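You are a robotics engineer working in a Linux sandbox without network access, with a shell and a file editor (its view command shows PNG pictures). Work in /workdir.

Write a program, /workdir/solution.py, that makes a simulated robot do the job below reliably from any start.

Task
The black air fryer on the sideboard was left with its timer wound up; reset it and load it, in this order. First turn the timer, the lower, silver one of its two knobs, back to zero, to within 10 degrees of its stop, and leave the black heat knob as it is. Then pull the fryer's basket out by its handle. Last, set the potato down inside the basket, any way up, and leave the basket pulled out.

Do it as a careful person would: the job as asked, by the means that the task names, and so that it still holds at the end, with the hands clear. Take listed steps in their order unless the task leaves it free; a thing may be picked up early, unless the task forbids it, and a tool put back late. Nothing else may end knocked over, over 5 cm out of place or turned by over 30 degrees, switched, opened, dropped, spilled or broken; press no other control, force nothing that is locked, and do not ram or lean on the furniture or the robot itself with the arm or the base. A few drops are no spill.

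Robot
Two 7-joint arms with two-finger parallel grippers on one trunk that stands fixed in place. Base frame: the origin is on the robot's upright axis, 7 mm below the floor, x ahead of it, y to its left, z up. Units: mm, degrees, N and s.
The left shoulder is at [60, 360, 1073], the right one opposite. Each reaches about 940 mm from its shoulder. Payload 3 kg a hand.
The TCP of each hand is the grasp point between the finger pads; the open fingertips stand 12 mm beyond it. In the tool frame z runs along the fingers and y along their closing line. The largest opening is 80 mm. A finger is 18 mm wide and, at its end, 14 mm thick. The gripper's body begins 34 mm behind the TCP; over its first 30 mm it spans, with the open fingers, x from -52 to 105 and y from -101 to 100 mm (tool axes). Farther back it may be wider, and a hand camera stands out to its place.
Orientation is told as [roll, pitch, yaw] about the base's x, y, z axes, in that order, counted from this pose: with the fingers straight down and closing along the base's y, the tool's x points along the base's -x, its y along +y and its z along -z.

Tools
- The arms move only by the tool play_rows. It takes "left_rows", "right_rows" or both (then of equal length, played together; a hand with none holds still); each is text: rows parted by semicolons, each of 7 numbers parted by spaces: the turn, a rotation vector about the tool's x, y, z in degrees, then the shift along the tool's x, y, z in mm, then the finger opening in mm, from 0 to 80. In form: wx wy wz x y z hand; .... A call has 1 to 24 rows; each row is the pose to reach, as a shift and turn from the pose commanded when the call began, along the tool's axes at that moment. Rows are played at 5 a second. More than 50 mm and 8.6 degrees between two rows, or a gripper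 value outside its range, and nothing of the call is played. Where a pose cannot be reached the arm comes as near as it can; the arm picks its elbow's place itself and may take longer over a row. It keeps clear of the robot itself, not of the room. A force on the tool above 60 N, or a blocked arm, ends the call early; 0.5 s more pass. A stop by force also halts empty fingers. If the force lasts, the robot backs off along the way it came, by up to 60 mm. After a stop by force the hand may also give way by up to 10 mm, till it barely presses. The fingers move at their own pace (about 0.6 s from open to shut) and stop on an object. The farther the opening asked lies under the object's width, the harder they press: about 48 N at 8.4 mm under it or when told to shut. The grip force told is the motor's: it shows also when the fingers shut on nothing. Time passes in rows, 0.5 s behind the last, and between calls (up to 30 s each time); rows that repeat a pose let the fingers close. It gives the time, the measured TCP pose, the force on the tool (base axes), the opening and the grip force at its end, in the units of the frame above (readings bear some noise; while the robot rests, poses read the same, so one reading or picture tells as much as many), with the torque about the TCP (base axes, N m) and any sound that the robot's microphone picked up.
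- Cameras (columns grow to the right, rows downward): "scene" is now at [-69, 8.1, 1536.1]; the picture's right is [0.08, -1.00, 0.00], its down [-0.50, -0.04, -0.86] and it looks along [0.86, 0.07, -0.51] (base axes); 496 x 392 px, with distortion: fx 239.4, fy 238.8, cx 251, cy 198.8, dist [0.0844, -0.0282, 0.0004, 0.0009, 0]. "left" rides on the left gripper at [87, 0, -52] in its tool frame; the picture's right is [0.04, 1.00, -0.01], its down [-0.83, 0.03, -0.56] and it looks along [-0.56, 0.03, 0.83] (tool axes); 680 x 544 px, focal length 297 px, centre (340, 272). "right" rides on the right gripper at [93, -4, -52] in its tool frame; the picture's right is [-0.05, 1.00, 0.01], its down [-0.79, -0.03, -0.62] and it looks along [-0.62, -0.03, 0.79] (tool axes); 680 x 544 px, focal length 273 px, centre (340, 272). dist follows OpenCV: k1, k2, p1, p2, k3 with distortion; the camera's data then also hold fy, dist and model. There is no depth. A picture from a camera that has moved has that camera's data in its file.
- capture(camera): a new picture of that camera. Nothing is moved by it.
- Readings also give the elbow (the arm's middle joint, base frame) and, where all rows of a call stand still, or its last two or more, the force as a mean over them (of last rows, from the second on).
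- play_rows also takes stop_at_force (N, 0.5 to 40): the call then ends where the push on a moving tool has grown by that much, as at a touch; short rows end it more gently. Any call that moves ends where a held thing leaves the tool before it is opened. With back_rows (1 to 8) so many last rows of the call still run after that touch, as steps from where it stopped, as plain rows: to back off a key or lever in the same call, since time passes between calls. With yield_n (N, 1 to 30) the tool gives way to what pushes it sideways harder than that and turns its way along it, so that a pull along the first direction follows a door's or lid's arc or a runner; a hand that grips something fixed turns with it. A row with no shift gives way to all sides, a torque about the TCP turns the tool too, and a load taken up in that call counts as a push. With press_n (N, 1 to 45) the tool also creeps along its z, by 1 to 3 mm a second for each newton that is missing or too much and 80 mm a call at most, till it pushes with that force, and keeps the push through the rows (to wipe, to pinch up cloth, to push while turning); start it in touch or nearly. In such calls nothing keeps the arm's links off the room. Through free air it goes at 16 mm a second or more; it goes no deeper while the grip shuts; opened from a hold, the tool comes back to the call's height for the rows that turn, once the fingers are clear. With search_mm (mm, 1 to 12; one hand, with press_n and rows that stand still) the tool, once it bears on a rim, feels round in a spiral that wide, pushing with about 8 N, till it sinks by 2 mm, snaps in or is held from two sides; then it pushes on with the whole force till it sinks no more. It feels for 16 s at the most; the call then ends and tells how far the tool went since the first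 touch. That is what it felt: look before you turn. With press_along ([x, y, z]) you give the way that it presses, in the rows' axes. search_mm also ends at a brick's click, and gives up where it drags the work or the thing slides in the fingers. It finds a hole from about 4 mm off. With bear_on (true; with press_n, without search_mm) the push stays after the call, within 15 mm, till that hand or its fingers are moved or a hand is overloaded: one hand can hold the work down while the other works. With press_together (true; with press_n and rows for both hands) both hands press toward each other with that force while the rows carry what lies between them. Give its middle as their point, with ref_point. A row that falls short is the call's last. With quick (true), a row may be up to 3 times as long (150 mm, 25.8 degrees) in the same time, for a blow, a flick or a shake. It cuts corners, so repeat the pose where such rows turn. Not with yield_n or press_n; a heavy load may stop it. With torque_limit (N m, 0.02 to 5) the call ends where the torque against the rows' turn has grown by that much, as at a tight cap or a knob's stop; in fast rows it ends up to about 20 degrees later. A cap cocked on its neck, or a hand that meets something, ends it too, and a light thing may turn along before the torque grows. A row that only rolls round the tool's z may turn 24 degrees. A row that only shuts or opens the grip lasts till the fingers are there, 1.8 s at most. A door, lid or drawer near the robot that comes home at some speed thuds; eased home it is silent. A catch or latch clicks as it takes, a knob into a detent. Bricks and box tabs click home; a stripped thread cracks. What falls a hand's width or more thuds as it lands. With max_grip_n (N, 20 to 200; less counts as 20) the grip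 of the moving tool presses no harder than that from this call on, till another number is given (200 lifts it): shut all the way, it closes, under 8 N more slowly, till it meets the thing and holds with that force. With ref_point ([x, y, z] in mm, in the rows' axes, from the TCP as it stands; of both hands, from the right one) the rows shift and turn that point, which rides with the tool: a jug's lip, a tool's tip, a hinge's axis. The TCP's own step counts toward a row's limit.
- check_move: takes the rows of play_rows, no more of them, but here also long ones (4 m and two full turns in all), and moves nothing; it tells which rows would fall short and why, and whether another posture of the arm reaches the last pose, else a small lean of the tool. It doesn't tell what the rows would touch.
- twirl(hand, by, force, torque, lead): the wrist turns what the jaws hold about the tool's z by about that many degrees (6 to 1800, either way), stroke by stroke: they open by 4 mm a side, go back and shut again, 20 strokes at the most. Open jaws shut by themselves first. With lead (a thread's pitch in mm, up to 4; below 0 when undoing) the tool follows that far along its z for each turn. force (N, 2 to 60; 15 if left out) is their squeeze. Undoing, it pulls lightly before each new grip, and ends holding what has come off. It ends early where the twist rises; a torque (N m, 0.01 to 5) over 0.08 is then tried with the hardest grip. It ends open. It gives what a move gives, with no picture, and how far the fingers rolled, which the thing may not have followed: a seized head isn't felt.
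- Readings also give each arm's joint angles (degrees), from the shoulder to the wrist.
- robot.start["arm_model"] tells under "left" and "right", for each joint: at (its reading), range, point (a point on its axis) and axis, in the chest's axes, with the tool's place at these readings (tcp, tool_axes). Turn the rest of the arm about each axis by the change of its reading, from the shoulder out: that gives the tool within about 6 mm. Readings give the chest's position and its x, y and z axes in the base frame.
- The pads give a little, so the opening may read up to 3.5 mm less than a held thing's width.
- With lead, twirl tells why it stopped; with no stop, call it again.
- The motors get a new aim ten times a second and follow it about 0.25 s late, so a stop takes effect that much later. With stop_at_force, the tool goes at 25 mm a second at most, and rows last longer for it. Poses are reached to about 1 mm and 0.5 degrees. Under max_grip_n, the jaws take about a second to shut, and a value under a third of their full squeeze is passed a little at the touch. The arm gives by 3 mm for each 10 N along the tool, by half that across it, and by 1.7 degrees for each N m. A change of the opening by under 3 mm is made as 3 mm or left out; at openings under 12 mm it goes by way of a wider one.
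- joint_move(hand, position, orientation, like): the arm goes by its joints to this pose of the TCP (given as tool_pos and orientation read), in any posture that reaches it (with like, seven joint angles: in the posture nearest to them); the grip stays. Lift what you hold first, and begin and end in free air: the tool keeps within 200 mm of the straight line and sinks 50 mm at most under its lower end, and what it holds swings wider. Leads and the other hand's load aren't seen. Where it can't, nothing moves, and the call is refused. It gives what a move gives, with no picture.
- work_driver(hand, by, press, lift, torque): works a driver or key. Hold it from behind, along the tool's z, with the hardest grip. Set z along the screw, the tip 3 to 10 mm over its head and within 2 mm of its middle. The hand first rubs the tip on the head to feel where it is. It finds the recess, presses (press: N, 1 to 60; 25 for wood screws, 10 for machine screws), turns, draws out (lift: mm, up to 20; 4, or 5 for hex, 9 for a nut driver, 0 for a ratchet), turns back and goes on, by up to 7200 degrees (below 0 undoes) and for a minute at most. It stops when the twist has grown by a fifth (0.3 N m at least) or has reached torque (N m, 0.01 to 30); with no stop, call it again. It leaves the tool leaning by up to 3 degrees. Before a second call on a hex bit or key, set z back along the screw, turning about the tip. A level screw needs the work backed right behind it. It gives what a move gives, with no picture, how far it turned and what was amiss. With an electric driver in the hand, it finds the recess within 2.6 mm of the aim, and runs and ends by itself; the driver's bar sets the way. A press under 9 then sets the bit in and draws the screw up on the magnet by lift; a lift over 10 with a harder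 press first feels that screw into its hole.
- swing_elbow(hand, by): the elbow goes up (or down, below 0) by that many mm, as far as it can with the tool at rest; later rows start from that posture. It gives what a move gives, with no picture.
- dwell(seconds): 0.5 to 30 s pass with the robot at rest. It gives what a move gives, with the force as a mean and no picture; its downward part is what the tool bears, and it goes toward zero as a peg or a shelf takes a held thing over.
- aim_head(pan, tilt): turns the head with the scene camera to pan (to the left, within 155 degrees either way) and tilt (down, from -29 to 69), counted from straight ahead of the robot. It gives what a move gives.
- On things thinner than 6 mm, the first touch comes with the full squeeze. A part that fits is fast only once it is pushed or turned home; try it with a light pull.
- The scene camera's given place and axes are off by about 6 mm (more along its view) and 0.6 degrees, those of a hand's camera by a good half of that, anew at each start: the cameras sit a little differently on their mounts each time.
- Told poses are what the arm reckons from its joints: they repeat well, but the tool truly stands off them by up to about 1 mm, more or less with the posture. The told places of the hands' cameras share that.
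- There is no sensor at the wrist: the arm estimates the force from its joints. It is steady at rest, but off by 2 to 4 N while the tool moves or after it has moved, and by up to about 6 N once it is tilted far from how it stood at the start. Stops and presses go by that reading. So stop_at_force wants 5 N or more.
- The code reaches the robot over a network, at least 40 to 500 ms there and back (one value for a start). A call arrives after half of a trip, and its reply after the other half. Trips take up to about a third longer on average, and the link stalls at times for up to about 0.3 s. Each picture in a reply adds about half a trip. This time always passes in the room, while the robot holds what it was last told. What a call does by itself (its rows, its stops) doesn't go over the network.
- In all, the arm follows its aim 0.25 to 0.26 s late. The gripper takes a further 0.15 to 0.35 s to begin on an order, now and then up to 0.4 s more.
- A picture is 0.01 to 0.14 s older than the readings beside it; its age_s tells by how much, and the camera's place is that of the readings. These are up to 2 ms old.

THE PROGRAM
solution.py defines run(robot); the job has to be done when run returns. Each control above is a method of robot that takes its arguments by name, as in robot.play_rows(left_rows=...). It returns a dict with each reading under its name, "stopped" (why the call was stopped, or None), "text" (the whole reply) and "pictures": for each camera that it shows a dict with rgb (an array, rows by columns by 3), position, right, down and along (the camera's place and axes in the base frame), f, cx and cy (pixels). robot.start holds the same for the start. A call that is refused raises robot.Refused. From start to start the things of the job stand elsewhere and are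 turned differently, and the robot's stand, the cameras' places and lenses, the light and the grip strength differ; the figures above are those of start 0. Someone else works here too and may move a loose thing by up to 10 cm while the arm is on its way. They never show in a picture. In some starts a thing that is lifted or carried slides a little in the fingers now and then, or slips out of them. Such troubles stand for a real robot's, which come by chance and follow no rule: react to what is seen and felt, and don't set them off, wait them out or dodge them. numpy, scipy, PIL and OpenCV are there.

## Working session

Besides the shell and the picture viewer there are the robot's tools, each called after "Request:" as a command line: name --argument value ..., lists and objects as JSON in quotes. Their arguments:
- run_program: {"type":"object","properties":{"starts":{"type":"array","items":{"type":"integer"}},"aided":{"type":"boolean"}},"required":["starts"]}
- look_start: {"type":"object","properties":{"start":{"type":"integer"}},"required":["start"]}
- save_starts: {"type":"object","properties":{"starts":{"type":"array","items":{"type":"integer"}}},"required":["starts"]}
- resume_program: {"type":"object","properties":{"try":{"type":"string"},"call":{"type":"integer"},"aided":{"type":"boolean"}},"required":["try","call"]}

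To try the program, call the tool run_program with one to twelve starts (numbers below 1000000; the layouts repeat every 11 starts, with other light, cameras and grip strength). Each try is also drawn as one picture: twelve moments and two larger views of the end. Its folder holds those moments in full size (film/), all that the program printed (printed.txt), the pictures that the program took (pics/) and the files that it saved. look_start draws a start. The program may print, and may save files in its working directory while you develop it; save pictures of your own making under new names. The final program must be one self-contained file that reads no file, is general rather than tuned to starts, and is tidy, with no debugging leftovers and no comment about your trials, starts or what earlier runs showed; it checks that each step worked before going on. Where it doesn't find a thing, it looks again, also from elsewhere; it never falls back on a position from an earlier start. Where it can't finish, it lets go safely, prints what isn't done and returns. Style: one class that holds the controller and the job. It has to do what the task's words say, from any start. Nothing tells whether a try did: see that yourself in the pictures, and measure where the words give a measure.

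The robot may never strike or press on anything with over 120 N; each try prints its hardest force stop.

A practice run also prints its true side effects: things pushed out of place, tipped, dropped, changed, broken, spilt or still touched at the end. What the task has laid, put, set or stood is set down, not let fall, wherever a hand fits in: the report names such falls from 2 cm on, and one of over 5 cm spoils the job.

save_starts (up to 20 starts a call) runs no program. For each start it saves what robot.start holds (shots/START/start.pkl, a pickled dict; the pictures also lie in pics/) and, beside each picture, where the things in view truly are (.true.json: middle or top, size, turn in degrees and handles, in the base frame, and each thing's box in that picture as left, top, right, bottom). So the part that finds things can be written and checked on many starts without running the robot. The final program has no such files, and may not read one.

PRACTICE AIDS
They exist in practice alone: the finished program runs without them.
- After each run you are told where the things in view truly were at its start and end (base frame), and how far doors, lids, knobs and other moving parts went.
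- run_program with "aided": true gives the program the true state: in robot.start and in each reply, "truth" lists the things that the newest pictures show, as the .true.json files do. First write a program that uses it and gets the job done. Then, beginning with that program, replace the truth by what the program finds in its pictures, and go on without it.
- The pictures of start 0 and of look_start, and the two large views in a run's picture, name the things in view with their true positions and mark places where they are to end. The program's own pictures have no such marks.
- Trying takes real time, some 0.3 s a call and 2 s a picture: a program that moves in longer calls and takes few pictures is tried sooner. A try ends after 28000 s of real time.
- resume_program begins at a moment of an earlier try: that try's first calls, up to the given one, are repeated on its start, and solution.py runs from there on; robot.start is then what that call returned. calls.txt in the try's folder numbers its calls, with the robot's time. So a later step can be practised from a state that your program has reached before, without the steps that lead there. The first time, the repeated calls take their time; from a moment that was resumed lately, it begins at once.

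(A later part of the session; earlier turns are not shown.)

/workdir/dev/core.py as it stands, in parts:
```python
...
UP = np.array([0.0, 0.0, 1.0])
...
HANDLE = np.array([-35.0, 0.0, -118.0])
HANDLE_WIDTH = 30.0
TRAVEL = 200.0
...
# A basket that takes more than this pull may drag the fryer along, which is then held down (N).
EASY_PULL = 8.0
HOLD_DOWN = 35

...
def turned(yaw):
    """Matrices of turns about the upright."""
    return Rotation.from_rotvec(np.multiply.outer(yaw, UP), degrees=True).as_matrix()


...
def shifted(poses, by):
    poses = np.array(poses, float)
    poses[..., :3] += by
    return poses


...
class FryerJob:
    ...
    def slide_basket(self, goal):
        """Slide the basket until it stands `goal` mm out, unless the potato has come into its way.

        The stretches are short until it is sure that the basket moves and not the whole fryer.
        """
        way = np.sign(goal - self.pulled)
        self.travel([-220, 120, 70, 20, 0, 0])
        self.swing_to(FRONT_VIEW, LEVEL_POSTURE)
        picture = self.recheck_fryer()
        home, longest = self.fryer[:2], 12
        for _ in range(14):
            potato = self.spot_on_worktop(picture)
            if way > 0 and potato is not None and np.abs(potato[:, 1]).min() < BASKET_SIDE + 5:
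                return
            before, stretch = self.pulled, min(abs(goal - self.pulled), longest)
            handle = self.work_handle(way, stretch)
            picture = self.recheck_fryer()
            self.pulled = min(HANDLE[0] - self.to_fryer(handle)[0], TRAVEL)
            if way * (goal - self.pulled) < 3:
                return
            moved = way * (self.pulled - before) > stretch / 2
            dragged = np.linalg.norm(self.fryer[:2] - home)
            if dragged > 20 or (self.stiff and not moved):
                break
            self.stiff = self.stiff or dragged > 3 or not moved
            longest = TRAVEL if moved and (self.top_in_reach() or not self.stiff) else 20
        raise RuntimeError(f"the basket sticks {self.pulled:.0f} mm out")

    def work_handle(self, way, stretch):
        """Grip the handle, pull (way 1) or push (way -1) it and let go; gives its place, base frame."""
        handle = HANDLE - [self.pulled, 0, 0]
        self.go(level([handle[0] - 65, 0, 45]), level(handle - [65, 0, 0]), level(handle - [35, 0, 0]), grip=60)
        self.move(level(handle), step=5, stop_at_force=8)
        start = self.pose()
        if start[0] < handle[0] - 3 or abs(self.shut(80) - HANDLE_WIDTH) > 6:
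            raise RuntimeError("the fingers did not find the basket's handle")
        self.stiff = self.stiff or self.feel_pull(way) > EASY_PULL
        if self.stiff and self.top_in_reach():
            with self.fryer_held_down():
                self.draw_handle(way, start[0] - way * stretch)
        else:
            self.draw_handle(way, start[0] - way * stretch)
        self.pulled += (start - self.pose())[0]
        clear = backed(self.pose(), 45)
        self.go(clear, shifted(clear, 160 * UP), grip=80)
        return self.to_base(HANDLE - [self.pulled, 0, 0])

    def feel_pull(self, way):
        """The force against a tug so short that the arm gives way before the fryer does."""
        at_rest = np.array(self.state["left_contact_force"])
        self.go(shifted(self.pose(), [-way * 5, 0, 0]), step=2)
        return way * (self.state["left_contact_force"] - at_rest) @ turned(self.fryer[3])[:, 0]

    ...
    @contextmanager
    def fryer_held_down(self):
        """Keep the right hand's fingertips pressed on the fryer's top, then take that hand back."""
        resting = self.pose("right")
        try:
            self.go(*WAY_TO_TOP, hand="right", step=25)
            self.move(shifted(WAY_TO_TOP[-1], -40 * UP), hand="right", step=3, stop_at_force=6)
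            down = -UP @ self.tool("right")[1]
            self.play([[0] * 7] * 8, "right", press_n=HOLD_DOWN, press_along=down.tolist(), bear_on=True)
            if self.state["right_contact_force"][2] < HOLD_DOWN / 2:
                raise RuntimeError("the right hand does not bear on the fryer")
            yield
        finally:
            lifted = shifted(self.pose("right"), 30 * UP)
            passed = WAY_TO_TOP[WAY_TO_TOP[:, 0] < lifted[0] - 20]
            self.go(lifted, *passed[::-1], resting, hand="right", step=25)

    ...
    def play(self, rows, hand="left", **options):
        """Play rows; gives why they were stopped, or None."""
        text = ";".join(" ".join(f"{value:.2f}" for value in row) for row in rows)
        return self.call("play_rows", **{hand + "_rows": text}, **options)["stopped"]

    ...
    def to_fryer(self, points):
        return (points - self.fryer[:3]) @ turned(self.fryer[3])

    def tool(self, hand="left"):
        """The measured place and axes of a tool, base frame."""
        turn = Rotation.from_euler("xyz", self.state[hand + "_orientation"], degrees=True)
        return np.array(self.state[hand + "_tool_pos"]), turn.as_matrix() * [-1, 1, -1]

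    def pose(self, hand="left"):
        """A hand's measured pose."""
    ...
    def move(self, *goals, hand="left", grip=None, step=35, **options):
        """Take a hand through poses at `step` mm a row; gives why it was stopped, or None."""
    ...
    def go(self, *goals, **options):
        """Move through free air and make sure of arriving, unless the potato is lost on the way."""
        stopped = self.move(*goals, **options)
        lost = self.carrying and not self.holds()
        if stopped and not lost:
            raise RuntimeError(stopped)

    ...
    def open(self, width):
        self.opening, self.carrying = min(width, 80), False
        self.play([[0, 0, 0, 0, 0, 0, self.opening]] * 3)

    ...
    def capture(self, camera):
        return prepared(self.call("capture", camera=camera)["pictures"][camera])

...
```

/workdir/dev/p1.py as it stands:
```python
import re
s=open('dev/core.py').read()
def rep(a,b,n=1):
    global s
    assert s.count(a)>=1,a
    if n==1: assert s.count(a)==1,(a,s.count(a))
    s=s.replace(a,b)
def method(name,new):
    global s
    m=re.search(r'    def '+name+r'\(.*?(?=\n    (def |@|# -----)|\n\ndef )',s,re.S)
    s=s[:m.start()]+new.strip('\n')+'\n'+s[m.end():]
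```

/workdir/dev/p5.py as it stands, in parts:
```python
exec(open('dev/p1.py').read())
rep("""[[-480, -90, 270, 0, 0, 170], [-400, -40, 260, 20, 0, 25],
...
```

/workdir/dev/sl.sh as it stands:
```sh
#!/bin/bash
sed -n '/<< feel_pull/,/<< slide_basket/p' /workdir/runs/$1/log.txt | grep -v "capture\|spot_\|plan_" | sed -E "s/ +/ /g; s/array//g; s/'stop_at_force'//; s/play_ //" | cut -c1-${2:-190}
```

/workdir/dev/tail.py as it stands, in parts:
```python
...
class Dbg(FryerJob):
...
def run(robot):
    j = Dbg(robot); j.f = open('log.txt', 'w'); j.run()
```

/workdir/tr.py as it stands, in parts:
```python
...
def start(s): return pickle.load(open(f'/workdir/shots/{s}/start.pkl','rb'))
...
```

Request:
run_program --starts '[61]'

```text
start 61: the program ran to its end; ended at 152 s after 63 calls; force stops 0; side effects: none; picture: runs/034_start61/film.png
truly, at the start (base frame, mm): air fryer timer middle [833.0, -68.0, 1083.0], turned to 118.9 degrees (shut 0.0, open 270.0); air fryer basket middle [905.0, -67.0, 958.0], slid to 0.0 (shut 0.0, open 200.0); potato middle [738.0, 96.0, 888.0], turned 36.0 degrees; toucan magnet middle [545.0, -475.0, 1514.0], turned -85.0 degrees; flower magnet middle [545.0, -469.0, 1590.0], turned -85.0 degrees; microwave power dial middle [686.0, 483.0, 1126.0], turned to 180.0 degrees (shut 0.0, open 180.0); blue plate magnet middle [551.0, -551.0, 1527.0], turned -85.0 degrees; air fryer heat dial middle [837.0, -68.0, 1143.0], turned to 150.0 degrees (shut 0.0, open 180.0); leaf magnet middle [550.0, -538.0, 1589.0], turned -85.0 degrees
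truly, at the end (base frame, mm): air fryer timer middle [830.0, -67.0, 1083.0], turned to 0.1 degrees (shut 0.0, open 270.0); air fryer basket middle [901.0, -66.0, 958.0], slid to 0.5 (shut 0.0, open 200.0); potato middle [738.0, 96.0, 888.0], turned 36.0 degrees; strawberry magnet middle [546.0, -488.0, 1444.0], turned -85.0 degrees; air fryer heat dial middle [834.0, -67.0, 1143.0], turned to 150.0 degrees (shut 0.0, open 180.0); toucan magnet middle [545.0, -475.0, 1514.0], turned -85.0 degrees; filter basket middle [927.0, 147.0, 1083.0], turned -85.0 degrees; flower magnet middle [545.0, -469.0, 1590.0], turned -85.0 degrees; microwave power dial middle [686.0, 483.0, 1126.0], turned to 180.0 degrees (shut 0.0, open 180.0); microwave timer middle [686.0, 483.0, 1018.0], turned to 0.0 degrees (shut 0.0, open 240.0); freezer door middle [594.0, -643.0, 1429.0], turned to 0.0 degrees (shut 0.0, open 100.0); coffee carafe middle [919.0, 147.0, 954.0], turned -85.0 degrees; lace runner middle [722.0, 296.0, 847.0], its own corners [[599.0, 996.0, 869.0], [699.0, -217.0, 625.0], [828.0, -206.0, 625.0], [729.0, 1007.0, 869.0]], 92% lying open; coffee maker switch middle [871.0, 92.0, 882.0], slid to -0.0 (shut 0.0, open 4.0)
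truly, parts that move: air fryer timer turns from 0 (shut) to 270 (open) degrees: 118.9 at the start, 0.1 to 118.9 on the way, 0.1 at the end; air fryer basket slides from 0 (shut) to 200 (open) mm: 0 at the start, 0 to 0.5 on the way, 0.5 at the end; microwave power dial turns from 0 (shut) to 180 (open) degrees: 180 at the start, 180 to 180 on the way, 180 at the end; air fryer heat dial turns from 0 (shut) to 180 (open) degrees: 150 at the start, 150 to 150 on the way, 150 at the end; freezer door turns from 0 (shut) to 100 (open) degrees: 0 at the start, 0 to 0 on the way, 0 at the end; coffee maker switch slides from 0 (shut) to 4 (open) mm: -0 at the start, -0 to -0 on the way, -0 at the end; microwave timer turns from 0 (shut) to 240 (open) degrees: 0 at the start, 0 to 0 on the way, 0 at the end; cutlery drawer slides from 0 (shut) to 340 (open) mm: 0 at the start, 0 to 0 on the way, 0 at the end
Cannot go on: the basket sticks 2 mm out
Not done: pulling the basket out, setting the potato in the basket
```

```bash
cd /workdir && dev/sl.sh 034_start61 230; ls runs/034_start61/film
```

```text
<< feel_pull 10.341449958948242 3.9s
 #46 t103 RIGHT [-441.2 -44.4 263.2 9.8 -0. 297.8] F [ 0.6 0.3 -2. ] w 0.0 q [ 39 -27 0 107 -6 92 -80] 
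 #47 t110 RIGHT [-57.9 -4.4 181.1 57. 2.1 357. ] F [-0.7 1.2 -1.5] w 0.0 q [ 35 16 -14 91 -35 22 -128] 
 #48 t112 RIGHT [ 59.1 -9.2 154.5 59.8 4.8 359.9] F [-0.9 0.8 -1.7] w 0.0 q [ 23 40 -6 61 -24 23 -143] 
 #49 t114 RIGHT [ 58.5 -7.6 139.9 59.9 4.9 360. ] F [-0.7 0.5 0. ] w 0.0 q [ 23 40 -7 62 -25 21 -142] {: 6} stopped in row 8 (right hand): the force on the tool changed by as much as was asked; the commanded pose now l 
 #50 t117 RIGHT [ 57.1 -7.8 139.5 62.3 5.2 360.4] F [ 5.5 0.6 35.2] w 0.0 q [ 24 40 -9 64 -27 17 -139] {'press_n': 35, 'press_along': [-0.8642748019537047, 0.07174519862047381, 0.49787718684711146], 'bear_on': True} 
 #51 t119 [ -42.4 2.5 -117.5 89.8 -0.1 -0.1] F [12.7 -1.8 -1.9] w 30.0 q [ 36 50 0 79 -130 51 -36] {: 40} 
 #52 t120 [ -43.3 2.9 -117.8 89.9 -0.1 -0.1] F [ 2.7 0.4 -1.9] w 30.0 q [ 36 50 0 79 -130 51 -36] {: 8} stopped in row 3 (left hand): the force on the tool changed by as much as was asked; the commanded pose now li 
 #53 t122 [ -43.1 2.5 -117.8 90. 0.1 0. ] F [ 2.9 3.9 -1.7] w 30.0 q [ 36 50 0 79 -130 51 -36] {: 8} stopped in row 3 (left hand): the force on the tool changed by as much as was asked; the commanded pose now li 
 #54 t123 [ -42.9 2.4 -117.5 89.9 0.1 -0. ] F [ 3.2 4.5 -1.7] w 30.0 q [ 36 50 -1 79 -130 51 -36] {: 8} stopped in row 3 (left hand): the force on the tool changed by as much as was asked; the commanded pose now li 
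 #55 t125 [ -42.7 2. -117.5 89.9 0.2 0.1] F [ 1.4 3.6 -1.2] w 30.0 q [ 36 50 -1 79 -130 51 -36] {: 8} stopped in row 3 (left hand): the force on the tool changed by as much as was asked; the commanded pose now li 
 #56 t127 [ -41.8 0.2 -117.9 90. 0.1 0. ] F [-1.6 0.2 -1.3] w 60.1 q [ 36 50 -1 78 -130 51 -37] 
 #57 t134 RIGHT [-411.3 -22.4 248. 12.5 -0.1 347.8] F [-0.5 1.7 -0.4] w 0.0 q [ 47 -23 -5 107 -10 87 -127] 
 #58 t139 RIGHT [-488.5 -131.8 259.6 -1.8 0.3 187.2] F [ 0.2 1.5 -1.4] w 0.0 q [ 17 -35 6 111 5 106 15] 
 #59 t142 RIGHT [-557.3 -283.2 259. -1.9 0.1 178.7] F [-0.8 1.8 -0.9] w 0.0 q [ 12 -51 -5 119 -4 113 8] 
 #60 t145 [-87.3 0.7 42.1 90. 0.1 0. ] F [ 0.7 1.7 -2. ] w 79.9 q [ 38 30 -1 90 -122 47 -47] 
 #61 t147 [-129.6 0.1 70.2 64.9 5.9 5.1] F [0.8 2.4 0.3] w 79.9 q [ 34 22 6 92 -82 42 -81] 
<< fit_fryer True (([ 830. , -66.9, 1083.1, 1.3]), ([-1.6, 2.4, -2.6, -0. , -0. , -0.2])) 0.5s
!! slide_basket RuntimeError('the basket sticks 2 mm out')
>> withdraw
 #63 t152 [-230.2 199.1 150.7 10. 0.2 0.1] F [-1.4 0.5 1.7] w 79.9 q [ 16 -2 9 99 -4 74 -153] 
<< withdraw None 5.3s
00_0s.png
01_8s.png
02_21s.png
03_35s.png
04_47s.png
05_63s.png
06_81s.png
07_94s.png
08_110s.png
09_125s.png
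10_142s.png
11_152s.png
```

```bash
cd /workdir && cat > dev/h.py <<'E'
def at_handle(robot, fryer):
    robot.start['pictures'] = robot.capture(camera='left')['pictures']
    j = Dbg(robot); j.f = open('log.txt', 'w'); j.fryer = np.array(fryer, float); j.opening = 0
    return j
def tell(j, tag=''):
    r = j.state; F, G = (np.array(r[h + '_contact_force']) @ turned(j.fryer[3]) for h in ('left', 'right'))
    t = {x['name']: x for x in j.robot.capture(camera='left')['truth']}
    b = t.get('air fryer basket', {})
    print(tag, j.pose()[:3], 'F', F.round(), 'R', j.pose('right')[:4], G.round(), 'basket', b.get('now'), b.get('centre'), b.get('axis')[1:])
E
cat dev/core.py dev/tail.py dev/h.py > solution.py; cat >> solution.py <<'E'
def run(robot):
    j = at_handle(robot, [833, -68, 1083, 0.8]); tell(j)
    def step(dx, dz, n=3):
        j.play([[0, 0, 0, dz * k / n, 0, dx * k / n, 0] for k in range(1, n + 1)]); tell(j, f'{dx}')
    for k in range(7): step(-5, 0)
    for k in range(9):
        if abs(j.pose('right')[0] - 57) > 15 or j.state['right_contact_force'][2] < 15: break
        step(-20, 0, 7)
E
```

```text
(no output)
```

Request:
resume_program --try "034_start61" --call 50 --aided true

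```text
start 61: the program ran to its end; ended at 160 s after 34 calls; force stops 0; side effects: air fryer is still touched; air fryer basket is still touched; picture: runs/035_start61/film.png
truly, at the start (base frame, mm): air fryer timer middle [833.0, -68.0, 1083.0], turned to 118.9 degrees (shut 0.0, open 270.0); air fryer basket middle [905.0, -67.0, 958.0], slid to 0.0 (shut 0.0, open 200.0); potato middle [738.0, 96.0, 888.0], turned 36.0 degrees; toucan magnet middle [545.0, -475.0, 1514.0], turned -85.0 degrees; flower magnet middle [545.0, -469.0, 1590.0], turned -85.0 degrees; microwave power dial middle [686.0, 483.0, 1126.0], turned to 180.0 degrees (shut 0.0, open 180.0); blue plate magnet middle [551.0, -551.0, 1527.0], turned -85.0 degrees; air fryer heat dial middle [837.0, -68.0, 1143.0], turned to 150.0 degrees (shut 0.0, open 180.0); leaf magnet middle [550.0, -538.0, 1589.0], turned -85.0 degrees
truly, at the end (base frame, mm): air fryer timer middle [822.0, -63.0, 1083.0], turned to 0.1 degrees (shut 0.0, open 270.0); air fryer basket middle [701.0, -64.0, 958.0], slid to 192.9 (shut 0.0, open 200.0); potato middle [738.0, 96.0, 888.0], turned 36.0 degrees; air fryer heat dial middle [826.0, -63.0, 1143.0], turned to 150.0 degrees (shut 0.0, open 180.0); air fryer middle [979.0, -62.0, 1041.0], turned -90.0 degrees; filter basket middle [927.0, 147.0, 1083.0], turned -85.0 degrees; coffee maker tank middle [1043.0, 157.0, 1083.0], turned -85.0 degrees; coffee carafe middle [919.0, 147.0, 954.0], turned -85.0 degrees; air fryer plug middle [1173.0, 92.0, 1048.0], turned -85.0 degrees; coffee maker middle [975.0, 151.0, 951.0], turned -85.0 degrees; soda bottle cap middle [935.0, 314.0, 1154.0], turned -80.0 degrees; lace runner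 middle [722.0, 296.0, 847.0], its own corners [[599.0, 996.0, 869.0], [699.0, -217.0, 625.0], [828.0, -206.0, 625.0], [729.0, 1007.0, 869.0]], 92% lying open; cutlery drawer middle [851.0, 23.0, 662.0], slid to 0.0 (shut 0.0, open 340.0); coffee maker plug middle [1162.0, 232.0, 1048.0], turned -85.0 degrees
truly, parts that move: air fryer timer turns from 0 (shut) to 270 (open) degrees: 118.9 at the start, 0.1 to 118.9 on the way, 0.1 at the end; air fryer basket slides from 0 (shut) to 200 (open) mm: 0 at the start, 0 to 192.9 on the way, 192.9 at the end; microwave power dial turns from 0 (shut) to 180 (open) degrees: 180 at the start, 180 to 180 on the way, 180 at the end; air fryer heat dial turns from 0 (shut) to 180 (open) degrees: 150 at the start, 150 to 150 on the way, 150 at the end; freezer door turns from 0 (shut) to 100 (open) degrees: 0 at the start, 0 to 0 on the way, 0 at the end; coffee maker switch slides from 0 (shut) to 4 (open) mm: -0 at the start, -0 to -0 on the way, -0 at the end; microwave timer turns from 0 (shut) to 240 (open) degrees: 0 at the start, 0 to 0 on the way, 0 at the end; cutlery drawer slides from 0 (shut) to 340 (open) mm: 0 at the start, 0 to 0 on the way, 0 at the end
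 [ -37.9    0.9 -117.5] F [ 1. -0. -1.] R [ 57.7  -7.8 139.6  62.3] [ 6.  1. 35.] basket 0.4 [902.0, -67.0, 958.0] [-0.01, 0.0]
-5 [ -39.9    2.  -117.6] F [ 7. -1.  0.] R [ 55.6  -6.9 139.5  62.1] [-1.  1. 33.] basket 0.4 [900.0, -66.0, 958.0] [-0.01, 0.0]
-5 [ -42.5    3.2 -117.5] F [15. -2. -1.] R [ 53.6  -5.6 139.6  62. ] [-7.  2. 33.] basket 0.4 [898.0, -65.0, 958.0] [-0.01, 0.0]
-5 [ -44.5    4.1 -117.7] F [21. -3. -2.] R [ 51.8  -4.9 139.6  61.8] [-11.   1.  33.] basket 0.5 [896.0, -64.0, 958.0] [-0.01, 0.0]
-5 [ -47.2    5.3 -117.7] F [27. -4. -2.] R [ 49.6  -3.9 139.5  61.6] [-19.   2.  33.] basket 1.0 [893.0, -63.0, 958.0] [-0.01, 0.0]
-5 [ -51.7    5.4 -117.2] F [29. -6. -3.] R [ 49.6  -3.8 139.5  61.6] [-19.   2.  33.] basket 5.7 [888.0, -63.0, 958.0] [-0.01, 0.0]
-5 [ -57.1    5.4 -117.5] F [28. -3. -4.] R [ 49.6  -3.8 139.5  61.6] [-19.   2.  33.] basket 10.9 [883.0, -63.0, 958.0] [-0.01, 0.0]
-5 [ -61.6    5.5 -117.5] F [28. -4. -3.] R [ 49.5  -3.8 139.5  61.6] [-19.   2.  33.] basket 15.2 [879.0, -63.0, 958.0] [-0.01, 0.0]
-20 [ -81.6    5.7 -117.5] F [28. -2. -4.] R [ 49.5  -3.6 139.5  61.6] [-19.   2.  34.] basket 35.2 [859.0, -63.0, 958.0] [-0.01, 0.0]
-20 [-101.6    5.7 -117.5] F [26. -0. -5.] R [ 49.4  -3.6 139.5  61.6] [-20.   1.  34.] basket 55.0 [839.0, -63.0, 958.0] [-0.01, 0.0]
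-20 [-121.2    6.  -117.4] F [28. -3. -3.] R [ 49.4  -3.6 139.5  61.6] [-19.   2.  34.] basket 74.7 [819.0, -63.0, 958.0] [-0.01, 0.0]
-20 [-140.7    6.4 -117.4] F [27. -1. -4.] R [ 49.4  -3.6 139.5  61.6] [-20.   2.  33.] basket 94.2 [800.0, -63.0, 958.0] [-0.01, 0.0]
-20 [-160.3    6.4 -117.3] F [27. -1. -6.] R [ 49.4  -3.5 139.5  61.6] [-20.   1.  34.] basket 113.6 [780.0, -63.0, 958.0] [-0.01, 0.0]
-20 [-180.3    6.6 -117.4] F [28. -3. -4.] R [ 49.4  -3.5 139.5  61.6] [-19.   2.  33.] basket 133.5 [760.0, -64.0, 958.0] [-0.01, 0.0]
-20 [-200.4    6.5 -117.3] F [27.  1. -5.] R [ 49.3  -3.6 139.5  61.6] [-19.   1.  34.] basket 153.7 [740.0, -64.0, 958.0] [-0.01, 0.0]
-20 [-219.6    6.7 -117.1] F [27. -1. -6.] R [ 49.3  -3.6 139.5  61.6] [-20.   1.  33.] basket 172.8 [721.0, -64.0, 958.0] [-0.01, 0.0]
-20 [-239.9    6.8 -117.2] F [29.  1. -5.] R [ 49.3  -3.7 139.5  61.6] [-20.   1.  34.] basket 192.9 [701.0, -64.0, 958.0] [-0.01, 0.0]
```

```bash
cd /workdir && cat > dev/p6.py <<'E'
exec(open('dev/p1.py').read())
rep("EASY_PULL = 8.0\nHOLD_DOWN = 35","EASY_PULL = 9.0\nHOLD_DOWN = 38")
rep("[-way * 5, 0, 0]), step=2)","[-way * 6.5, 0, 0]), step=2)")
rep('''            with self.fryer_held_down():
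                self.draw_handle(way, start[0] - way * stretch)
''','''            with self.fryer_held_down(way):
                self.draw_handle(way, start[0] - way * stretch, give=20)
''')
method('draw_handle','''
    def draw_handle(self, way, end, give=0):
        """Get the gripped handle going, take it gently on to x = `end` or to its stop, and let go.

        `give` is how far the arms may bend before the basket follows.
        """
        rest = way * (self.pose()[0] - end)
        self.move(shifted(self.pose(), [-way * (min(rest, 20) + give), 0, 0]), step=3, stop_at_force=40)
        for _ in range(4):
            rest = way * (self.pose()[0] - end)
            if rest > 1.5:
                self.move(shifted(self.pose(), [-way * (rest + 4 + give / 2), 0, 0]), step=3, stop_at_force=8)
        if self.state["left_gripper_width"] < HANDLE_WIDTH - 6:
            raise RuntimeError("the fingers slid off the basket's handle")
        self.open(60)
''')
rep('''fryer_held_down(self):
        """Keep the right hand's fingertips pressed on the fryer's top, then take that hand back."""''','''fryer_held_down(self, way):
        """Keep the right fingertips pressed on the fryer's top, braced against the pull, then take them back."""''')
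rep('''            down = -UP @ self.tool("right")[1]
            self.play([[0] * 7] * 8, "right", press_n=HOLD_DOWN, press_along=down.tolist(), bear_on=True)
''','''            inward, _, up = turned(-self.fryer[3]) @ self.tool("right")[1]
            rows = [[0, 0, 0, *(way * brace * inward), 0] for brace in (0, 0, 0, 0, 0, 2, 4, 6, 8, 8)]
            self.play(rows, "right", press_n=HOLD_DOWN, press_along=(-up).tolist(), bear_on=True)
''')
open('dev/core.py','w').write(s)
E
python3 dev/p6.py && cat dev/core.py dev/tail.py > solution.py; sed -i "s/s\/play_ \/\/\"/s\/play_ \/\/; s\/: the force on.*\/\/; s\/'press_along.*True\/\/\"/" dev/sl.sh
```

```text
(no output)
```

Request:
run_program --starts '[61,52]'

```text
start 61: the program ran to its end; ended at 284 s after 101 calls; force stops 0; side effects: none; picture: runs/036_start61/film.png
truly, at the start (base frame, mm): air fryer timer middle [833.0, -68.0, 1083.0], turned to 118.9 degrees (shut 0.0, open 270.0); air fryer basket middle [905.0, -67.0, 958.0], slid to 0.0 (shut 0.0, open 200.0); potato middle [738.0, 96.0, 888.0], turned 36.0 degrees; toucan magnet middle [545.0, -475.0, 1514.0], turned -85.0 degrees; flower magnet middle [545.0, -469.0, 1590.0], turned -85.0 degrees; microwave power dial middle [686.0, 483.0, 1126.0], turned to 180.0 degrees (shut 0.0, open 180.0); blue plate magnet middle [551.0, -551.0, 1527.0], turned -85.0 degrees; air fryer heat dial middle [837.0, -68.0, 1143.0], turned to 150.0 degrees (shut 0.0, open 180.0); leaf magnet middle [550.0, -538.0, 1589.0], turned -85.0 degrees
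truly, at the end (base frame, mm): air fryer timer middle [842.0, -65.0, 1083.0], turned to 0.0 degrees (shut 0.0, open 270.0); air fryer basket middle [714.0, -67.0, 958.0], slid to 200.0 (shut 0.0, open 200.0); potato middle [808.0, -70.0, 922.0], turned 71.0 degrees; air fryer top [793.0, -66.0, 902.0], turned -89.0 degrees; strawberry magnet middle [546.0, -488.0, 1444.0], turned -85.0 degrees; air fryer heat dial middle [846.0, -65.0, 1143.0], turned to 150.0 degrees (shut 0.0, open 180.0); filter basket middle [927.0, 147.0, 1083.0], turned -85.0 degrees; flower magnet middle [545.0, -469.0, 1590.0], turned -85.0 degrees; microwave power dial middle [686.0, 483.0, 1126.0], turned to 180.0 degrees (shut 0.0, open 180.0); microwave timer middle [686.0, 483.0, 1018.0], turned to 0.0 degrees (shut 0.0, open 240.0); freezer door middle [594.0, -643.0, 1429.0], turned to 0.0 degrees (shut 0.0, open 100.0); coffee carafe middle [919.0, 147.0, 954.0], turned -85.0 degrees; lace runner middle [722.0, 296.0, 847.0], its own corners [[599.0, 996.0, 869.0], [699.0, -217.0, 625.0], [828.0, -206.0, 625.0], [729.0, 1007.0, 869.0]], 92% lying open; coffee maker switch middle [871.0, 92.0, 882.0], slid to -0.0 (shut 0.0, open 4.0)
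truly, parts that move: air fryer timer turns from 0 (shut) to 270 (open) degrees: 118.9 at the start, 0 to 118.9 on the way, 0 at the end; air fryer basket slides from 0 (shut) to 200 (open) mm: 0 at the start, 0 to 200 on the way, 200 at the end; microwave power dial turns from 0 (shut) to 180 (open) degrees: 180 at the start, 180 to 180 on the way, 180 at the end; air fryer heat dial turns from 0 (shut) to 180 (open) degrees: 150 at the start, 150 to 150 on the way, 150 at the end; freezer door turns from 0 (shut) to 100 (open) degrees: 0 at the start, 0 to 0 on the way, 0 at the end; coffee maker switch slides from 0 (shut) to 4 (open) mm: -0 at the start, -0 to -0 on the way, -0 at the end; microwave timer turns from 0 (shut) to 240 (open) degrees: 0 at the start, 0 to 0 on the way, 0 at the end; cutlery drawer slides from 0 (shut) to 340 (open) mm: 0 at the start, 0 to 0 on the way, 0 at the end
Done: turning the timer to zero, pulling the basket out, setting the potato in the basket

start 52: the program ran to its end; ended at 296 s after 117 calls; force stops 0; side effects: none; picture: runs/036_start52/film.png
truly, at the start (base frame, mm): air fryer timer middle [795.0, -83.0, 1079.0], turned to 118.9 degrees (shut 0.0, open 270.0); air fryer basket middle [866.0, -87.0, 954.0], slid to 0.0 (shut 0.0, open 200.0); potato middle [698.0, 80.0, 883.0], turned 81.0 degrees; toucan magnet middle [476.0, -466.0, 1510.0], turned -90.0 degrees; flower magnet middle [477.0, -460.0, 1586.0], turned -90.0 degrees; blue plate magnet middle [476.0, -542.0, 1523.0], turned -90.0 degrees; leaf magnet middle [477.0, -530.0, 1585.0], turned -90.0 degrees; freezer door middle [512.0, -638.0, 1425.0], turned to 0.0 degrees (shut 0.0, open 100.0); air fryer heat dial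 middle [799.0, -83.0, 1139.0], turned to 150.0 degrees (shut 0.0, open 180.0)
truly, at the end (base frame, mm): air fryer timer middle [796.0, -82.0, 1079.0], turned to 0.5 degrees (shut 0.0, open 270.0); air fryer basket middle [668.0, -74.0, 954.0], slid to 200.0 (shut 0.0, open 200.0); potato middle [767.0, -84.0, 916.0], turned 49.0 degrees; air fryer top [747.0, -79.0, 898.0], turned -94.0 degrees; air fryer heat dial middle [800.0, -83.0, 1139.0], turned to 150.0 degrees (shut 0.0, open 180.0); flower magnet middle [477.0, -460.0, 1586.0], turned -90.0 degrees; freezer door middle [512.0, -638.0, 1425.0], turned to 0.0 degrees (shut 0.0, open 100.0); filter basket middle [905.0, 125.0, 1079.0], turned -90.0 degrees; microwave power dial middle [690.0, 478.0, 1122.0], turned to 180.0 degrees (shut 0.0, open 180.0); microwave timer middle [690.0, 478.0, 1014.0], turned to 0.0 degrees (shut 0.0, open 240.0); coffee carafe middle [897.0, 125.0, 952.0], turned -90.0 degrees; lace runner middle [712.0, 289.0, 843.0], its own corners [[644.0, 996.0, 865.0], [649.0, -221.0, 621.0], [779.0, -220.0, 621.0], [774.0, 997.0, 865.0]], 92% lying open; coffee maker switch middle [844.0, 74.0, 878.0], slid to -0.0 (shut 0.0, open 4.0)
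truly, parts that move: air fryer timer turns from 0 (shut) to 270 (open) degrees: 118.9 at the start, 0.5 to 118.9 on the way, 0.5 at the end; air fryer basket slides from 0 (shut) to 200 (open) mm: 0 at the start, 0 to 200 on the way, 200 at the end; freezer door turns from 0 (shut) to 100 (open) degrees: 0 at the start, 0 to 0 on the way, 0 at the end; air fryer heat dial turns from 0 (shut) to 180 (open) degrees: 150 at the start, 150 to 150 on the way, 150 at the end; coffee maker switch slides from 0 (shut) to 4 (open) mm: -0 at the start, -0 to -0 on the way, -0 at the end; cutlery drawer slides from 0 (shut) to 340 (open) mm: 0 at the start, 0 to 0 on the way, 0 at the end; microwave power dial turns from 0 (shut) to 180 (open) degrees: 180 at the start, 180 to 180 on the way, 180 at the end; microwave timer turns from 0 (shut) to 240 (open) degrees: 0 at the start, 0 to 0 on the way, 0 at the end
Done: turning the timer to zero, pulling the basket out, setting the potato in the basket
```

```bash
cd /workdir && for r in 036_start61 036_start52; do dev/sl.sh $r | sed -E "s/ q \[[^]]*\]//" | grep -v "RIGHT \[ *-\|w 80\|w 79" | cut -c1-125; done; ls runs/036_start61/film runs/036_start52/film | tr '\n' ' '
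```

```text
<< feel_pull 16.62682025228036 5.0s
 #48 t112 RIGHT [ 59.5 -8.3 155.1 60. 4.8 359.8] F [-0.8 0.5 -1.2] w 0.0 
 #49 t115 RIGHT [ 58.4 -8.6 140. 59.9 5.2 360.2] F [-0.8 0.6 0.2] w 0.0 {: 6} stopped in row 9 (right hand)
 #50 t118 RIGHT [ 58.9 -7.8 139.7 62.2 5.4 360.6] F [-14.7 -2.6 36.9] w 0.0 {'press_n': 38, } 
 #51 t121 [ -57.1 4.3 -116.9 90.2 -0.1 -0.1] F [28.7 -3.8 -3.6] w 30.0 {: 40} 
 #52 t125 [ -53. 4.2 -117.6 90.3 -0.1 -0.1] F [-0.8 0. 0.1] w 60.1 
<< fit_fryer True (([ 836.1, -65.8, 1082.9, 1.2]), ([-1.5, 2.7, -2.6, -0. , -0. , -0.2])) 0.5s
 #59 t149 [ -90.5 0.3 -118.1 90.2 0.1 0.1] F [-0.2 2. -0.5] w 60.1 
 #60 t152 [ -54.6 0.7 -118.1 89.8 0.3 0.1] F [-0.8 0.3 0.2] w 60.1 {: 8} 
 #61 t154 [ -54.6 0.5 -117.9 89.9 -0.1 -0.1] F [ 0.1 -0. -0.2] w 30.0 {'max_grip_n': 80} 
 #64 t168 RIGHT [ 61.8 -10.2 156.3 60. 4.7 359.8] F [-0.8 1.1 -0.6] w 0.0 
 #65 t170 RIGHT [ 60.2 -9.3 139.9 60.1 4.8 359.9] F [0. 1.2 0.8] w 0.0 {: 6} stopped in row 8 (right hand)
 #66 t173 RIGHT [ 60.1 -8.8 139.6 62.2 5. 360.1] F [-12.4 -0.8 36.3] w 0.0 {'press_n': 38, } 
 #67 t177 [ -84.7 4.7 -117.7 90. -0.5 -0.4] F [27.1 -2.5 -4. ] w 30.0 {: 40} 
 #68 t183 [-154.9 5.4 -117.5 90.1 -0.2 -0.3] F [27.9 -1.4 -3.4] w 30.0 {: 8} 
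 #69 t189 [-225.8 5.4 -117.6 90.1 0.1 -0.1] F [28.7 0.8 -2.1] w 30.0 {: 8} 
 #70 t191 [-238.1 5.2 -117.6 90.2 -0.1 -0.1] F [ 5.8 -2.4 -1.6] w 30.0 {: 8} stopped in row 7 (left hand)
 #71 t195 [-236.1 5.2 -117.8 90.3 -0.2 -0.2] F [-0.3 2.7 -0.9] w 60.1 
<< fit_fryer True (([ 841.5, -64.8, 1083. , 1.4]), ([-1.5, 2.7, -2.6, -0. , -0. , -0.2])) 0.6s
<< slide_basket None 200.0 299.2s
<< feel_pull 15.291118799932544 4.3s
 #63 t135 RIGHT [ 59.3 -8.4 155.8 60.2 5.1 359.9] F [-1.7 2. 0.6] w 0.0 
 #64 t137 RIGHT [ 59.2 -7.6 138.3 60.2 4.8 360.2] F [-0.8 2.6 1.9] w 0.0 {: 6} stopped in row 8 (right hand)
 #65 t140 RIGHT [ 58.1 -8. 138. 61.7 5.1 360.3] F [-14.2 -1.3 37.3] w 0.0 {'press_n': 38, } 
 #66 t143 [ -62.3 0.2 -117.3 90.3 -0.3 -0.2] F [12.4 -5.9 -0.4] w 30.0 {: 40} 
 #67 t146 [ -61.6 0.9 -118.4 90.4 -0.1 -0.2] F [-3.4 -1.6 -0.4] w 60.0 
<< fit_fryer True (([ 795.8, -82.2, 1079.9, -3.7]), ([ 0.5, 5.2, -0.6, 0.1, 0. , -0.3])) 0.6s
 #74 t168 [ -95.1 0.6 -118.2 90.1 0.8 0.3] F [-2.4 -0.2 0.4] w 60.0 
 #75 t171 [ -60.5 0.2 -117.9 90. 0. 0.2] F [-4.6 -1.5 0.1] w 60.0 {: 8} 
 #76 t173 [ -60.5 0.3 -118. 90. 0. 0.1] F [-4.5 -1.1 0.1] w 30.0 {'max_grip_n': 80} 
 #79 t186 RIGHT [ 60.8 -9.6 155.3 59.9 5.1 359.9] F [-1.9 1. -0.1] w 0.0 
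 #80 t188 RIGHT [ 60. -9.2 138.4 59.9 5. 359.8] F [-0.9 2. 2.1] w 0.0 {: 6} stopped in row 8 (right hand)
 #81 t191 RIGHT [ 59.6 -9.3 138.2 61.4 5.1 360. ] F [-16.9 -1.9 36.7] w 0.0 {'press_n': 38, } 
 #82 t195 [ -95.5 0.6 -118. 90. -0.1 -0.1] F [12.2 -7.1 0.9] w 30.0 {: 40} 
 #83 t200 [-166.2 0.6 -117.9 90.2 -0.1 -0.1] F [11.4 -7.6 -0.2] w 30.0 {: 8} 
 #84 t206 [-233. 1. -117.8 90.2 0. -0. ] F [-0.7 -2.8 -0.3] w 30.0 {: 8} stopped in row 24 (left hand)
 #85 t207 [-233. 1. -117.8 90.2 -0.1 -0.1] F [-2. -1.1 -0.2] w 30.0 {: 8} stopped in row 3 (left hand)
 #86 t209 [-233. 1. -117.8 90.2 -0.1 -0.1] F [-1.3 -1.1 -0.1] w 30.0 {: 8} stopped in row 3 (left hand)
 #87 t210 [-233. 1. -117.8 90.2 -0.1 -0.1] F [-2.2 -1.2 -0.2] w 30.0 {: 8} stopped in row 3 (left hand)
 #88 t212 [-232.2 0.9 -117. 90. -0.3 -0.2] F [-3.3 -1.6 -0.3] w 60.0 
<< fit_fryer True (([ 796.3, -82. , 1079.6, -3.5]), ([ 0.5, 5.2, -0.6, 0.1, 0. , -0.3])) 0.5s
<< slide_basket None 197.29571563605896 281.9s
runs/036_start52/film: 00_0s.png 01_13s.png 02_36s.png 03_58s.png 04_77s.png 05_96s.png 06_127s.png 07_152s.png 08_184s.png 09_218s.png 10_257s.png 11_296s.png  runs/036_start61/film: 00_0s.png 01_14s.png 02_35s.png 03_54s.png 04_75s.png 05_94s.png 06_118s.png 07_145s.png 08_177s.png 09_212s.png 10_255s.png 11_284s.png 
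```

```bash
cd /workdir && cat > dev/p7.py <<'E'
exec(open('dev/p1.py').read())
rep("(0, 0, 0, 0, 0, 2, 4, 6, 8, 8)","(0, 0, 0, 0, 0, 2, 4, 4)")
rep('''            self.pulled = min(HANDLE[0] - self.to_fryer(handle)[0], TRAVEL)
''','''            self.pulled = min(HANDLE[0] - self.to_fryer(handle)[0], TRAVEL)
            if before + way * stretch > TRAVEL - 1 and self.pulled > TRAVEL - 6:
                self.pulled = TRAVEL
''')
rep('''            if way * (goal - self.pulled) < 3:
                return
            moved''','''            if way * (goal - self.pulled) < 3:
                return
            moved''')
open('dev/core.py','w').write(s)
E
python3 dev/p7.py && cat dev/core.py dev/tail.py > solution.py && sed -i "s/j.f = open('log.txt', 'w'); j.run()/j.f = open('log.txt', 'w'); j.stiff = True; j.run()/" solution.py && python3 - <<'E'
s=open('/workdir/solution.py').read()
s=s.replace("            yield\n","            self.capture('scene')\n            yield\n")
open('/workdir/solution.py','w').write(s)
E
tail -2 solution.py
```

```text
def run(robot):
    j = Dbg(robot); j.f = open('log.txt', 'w'); j.stiff = True; j.run()
```

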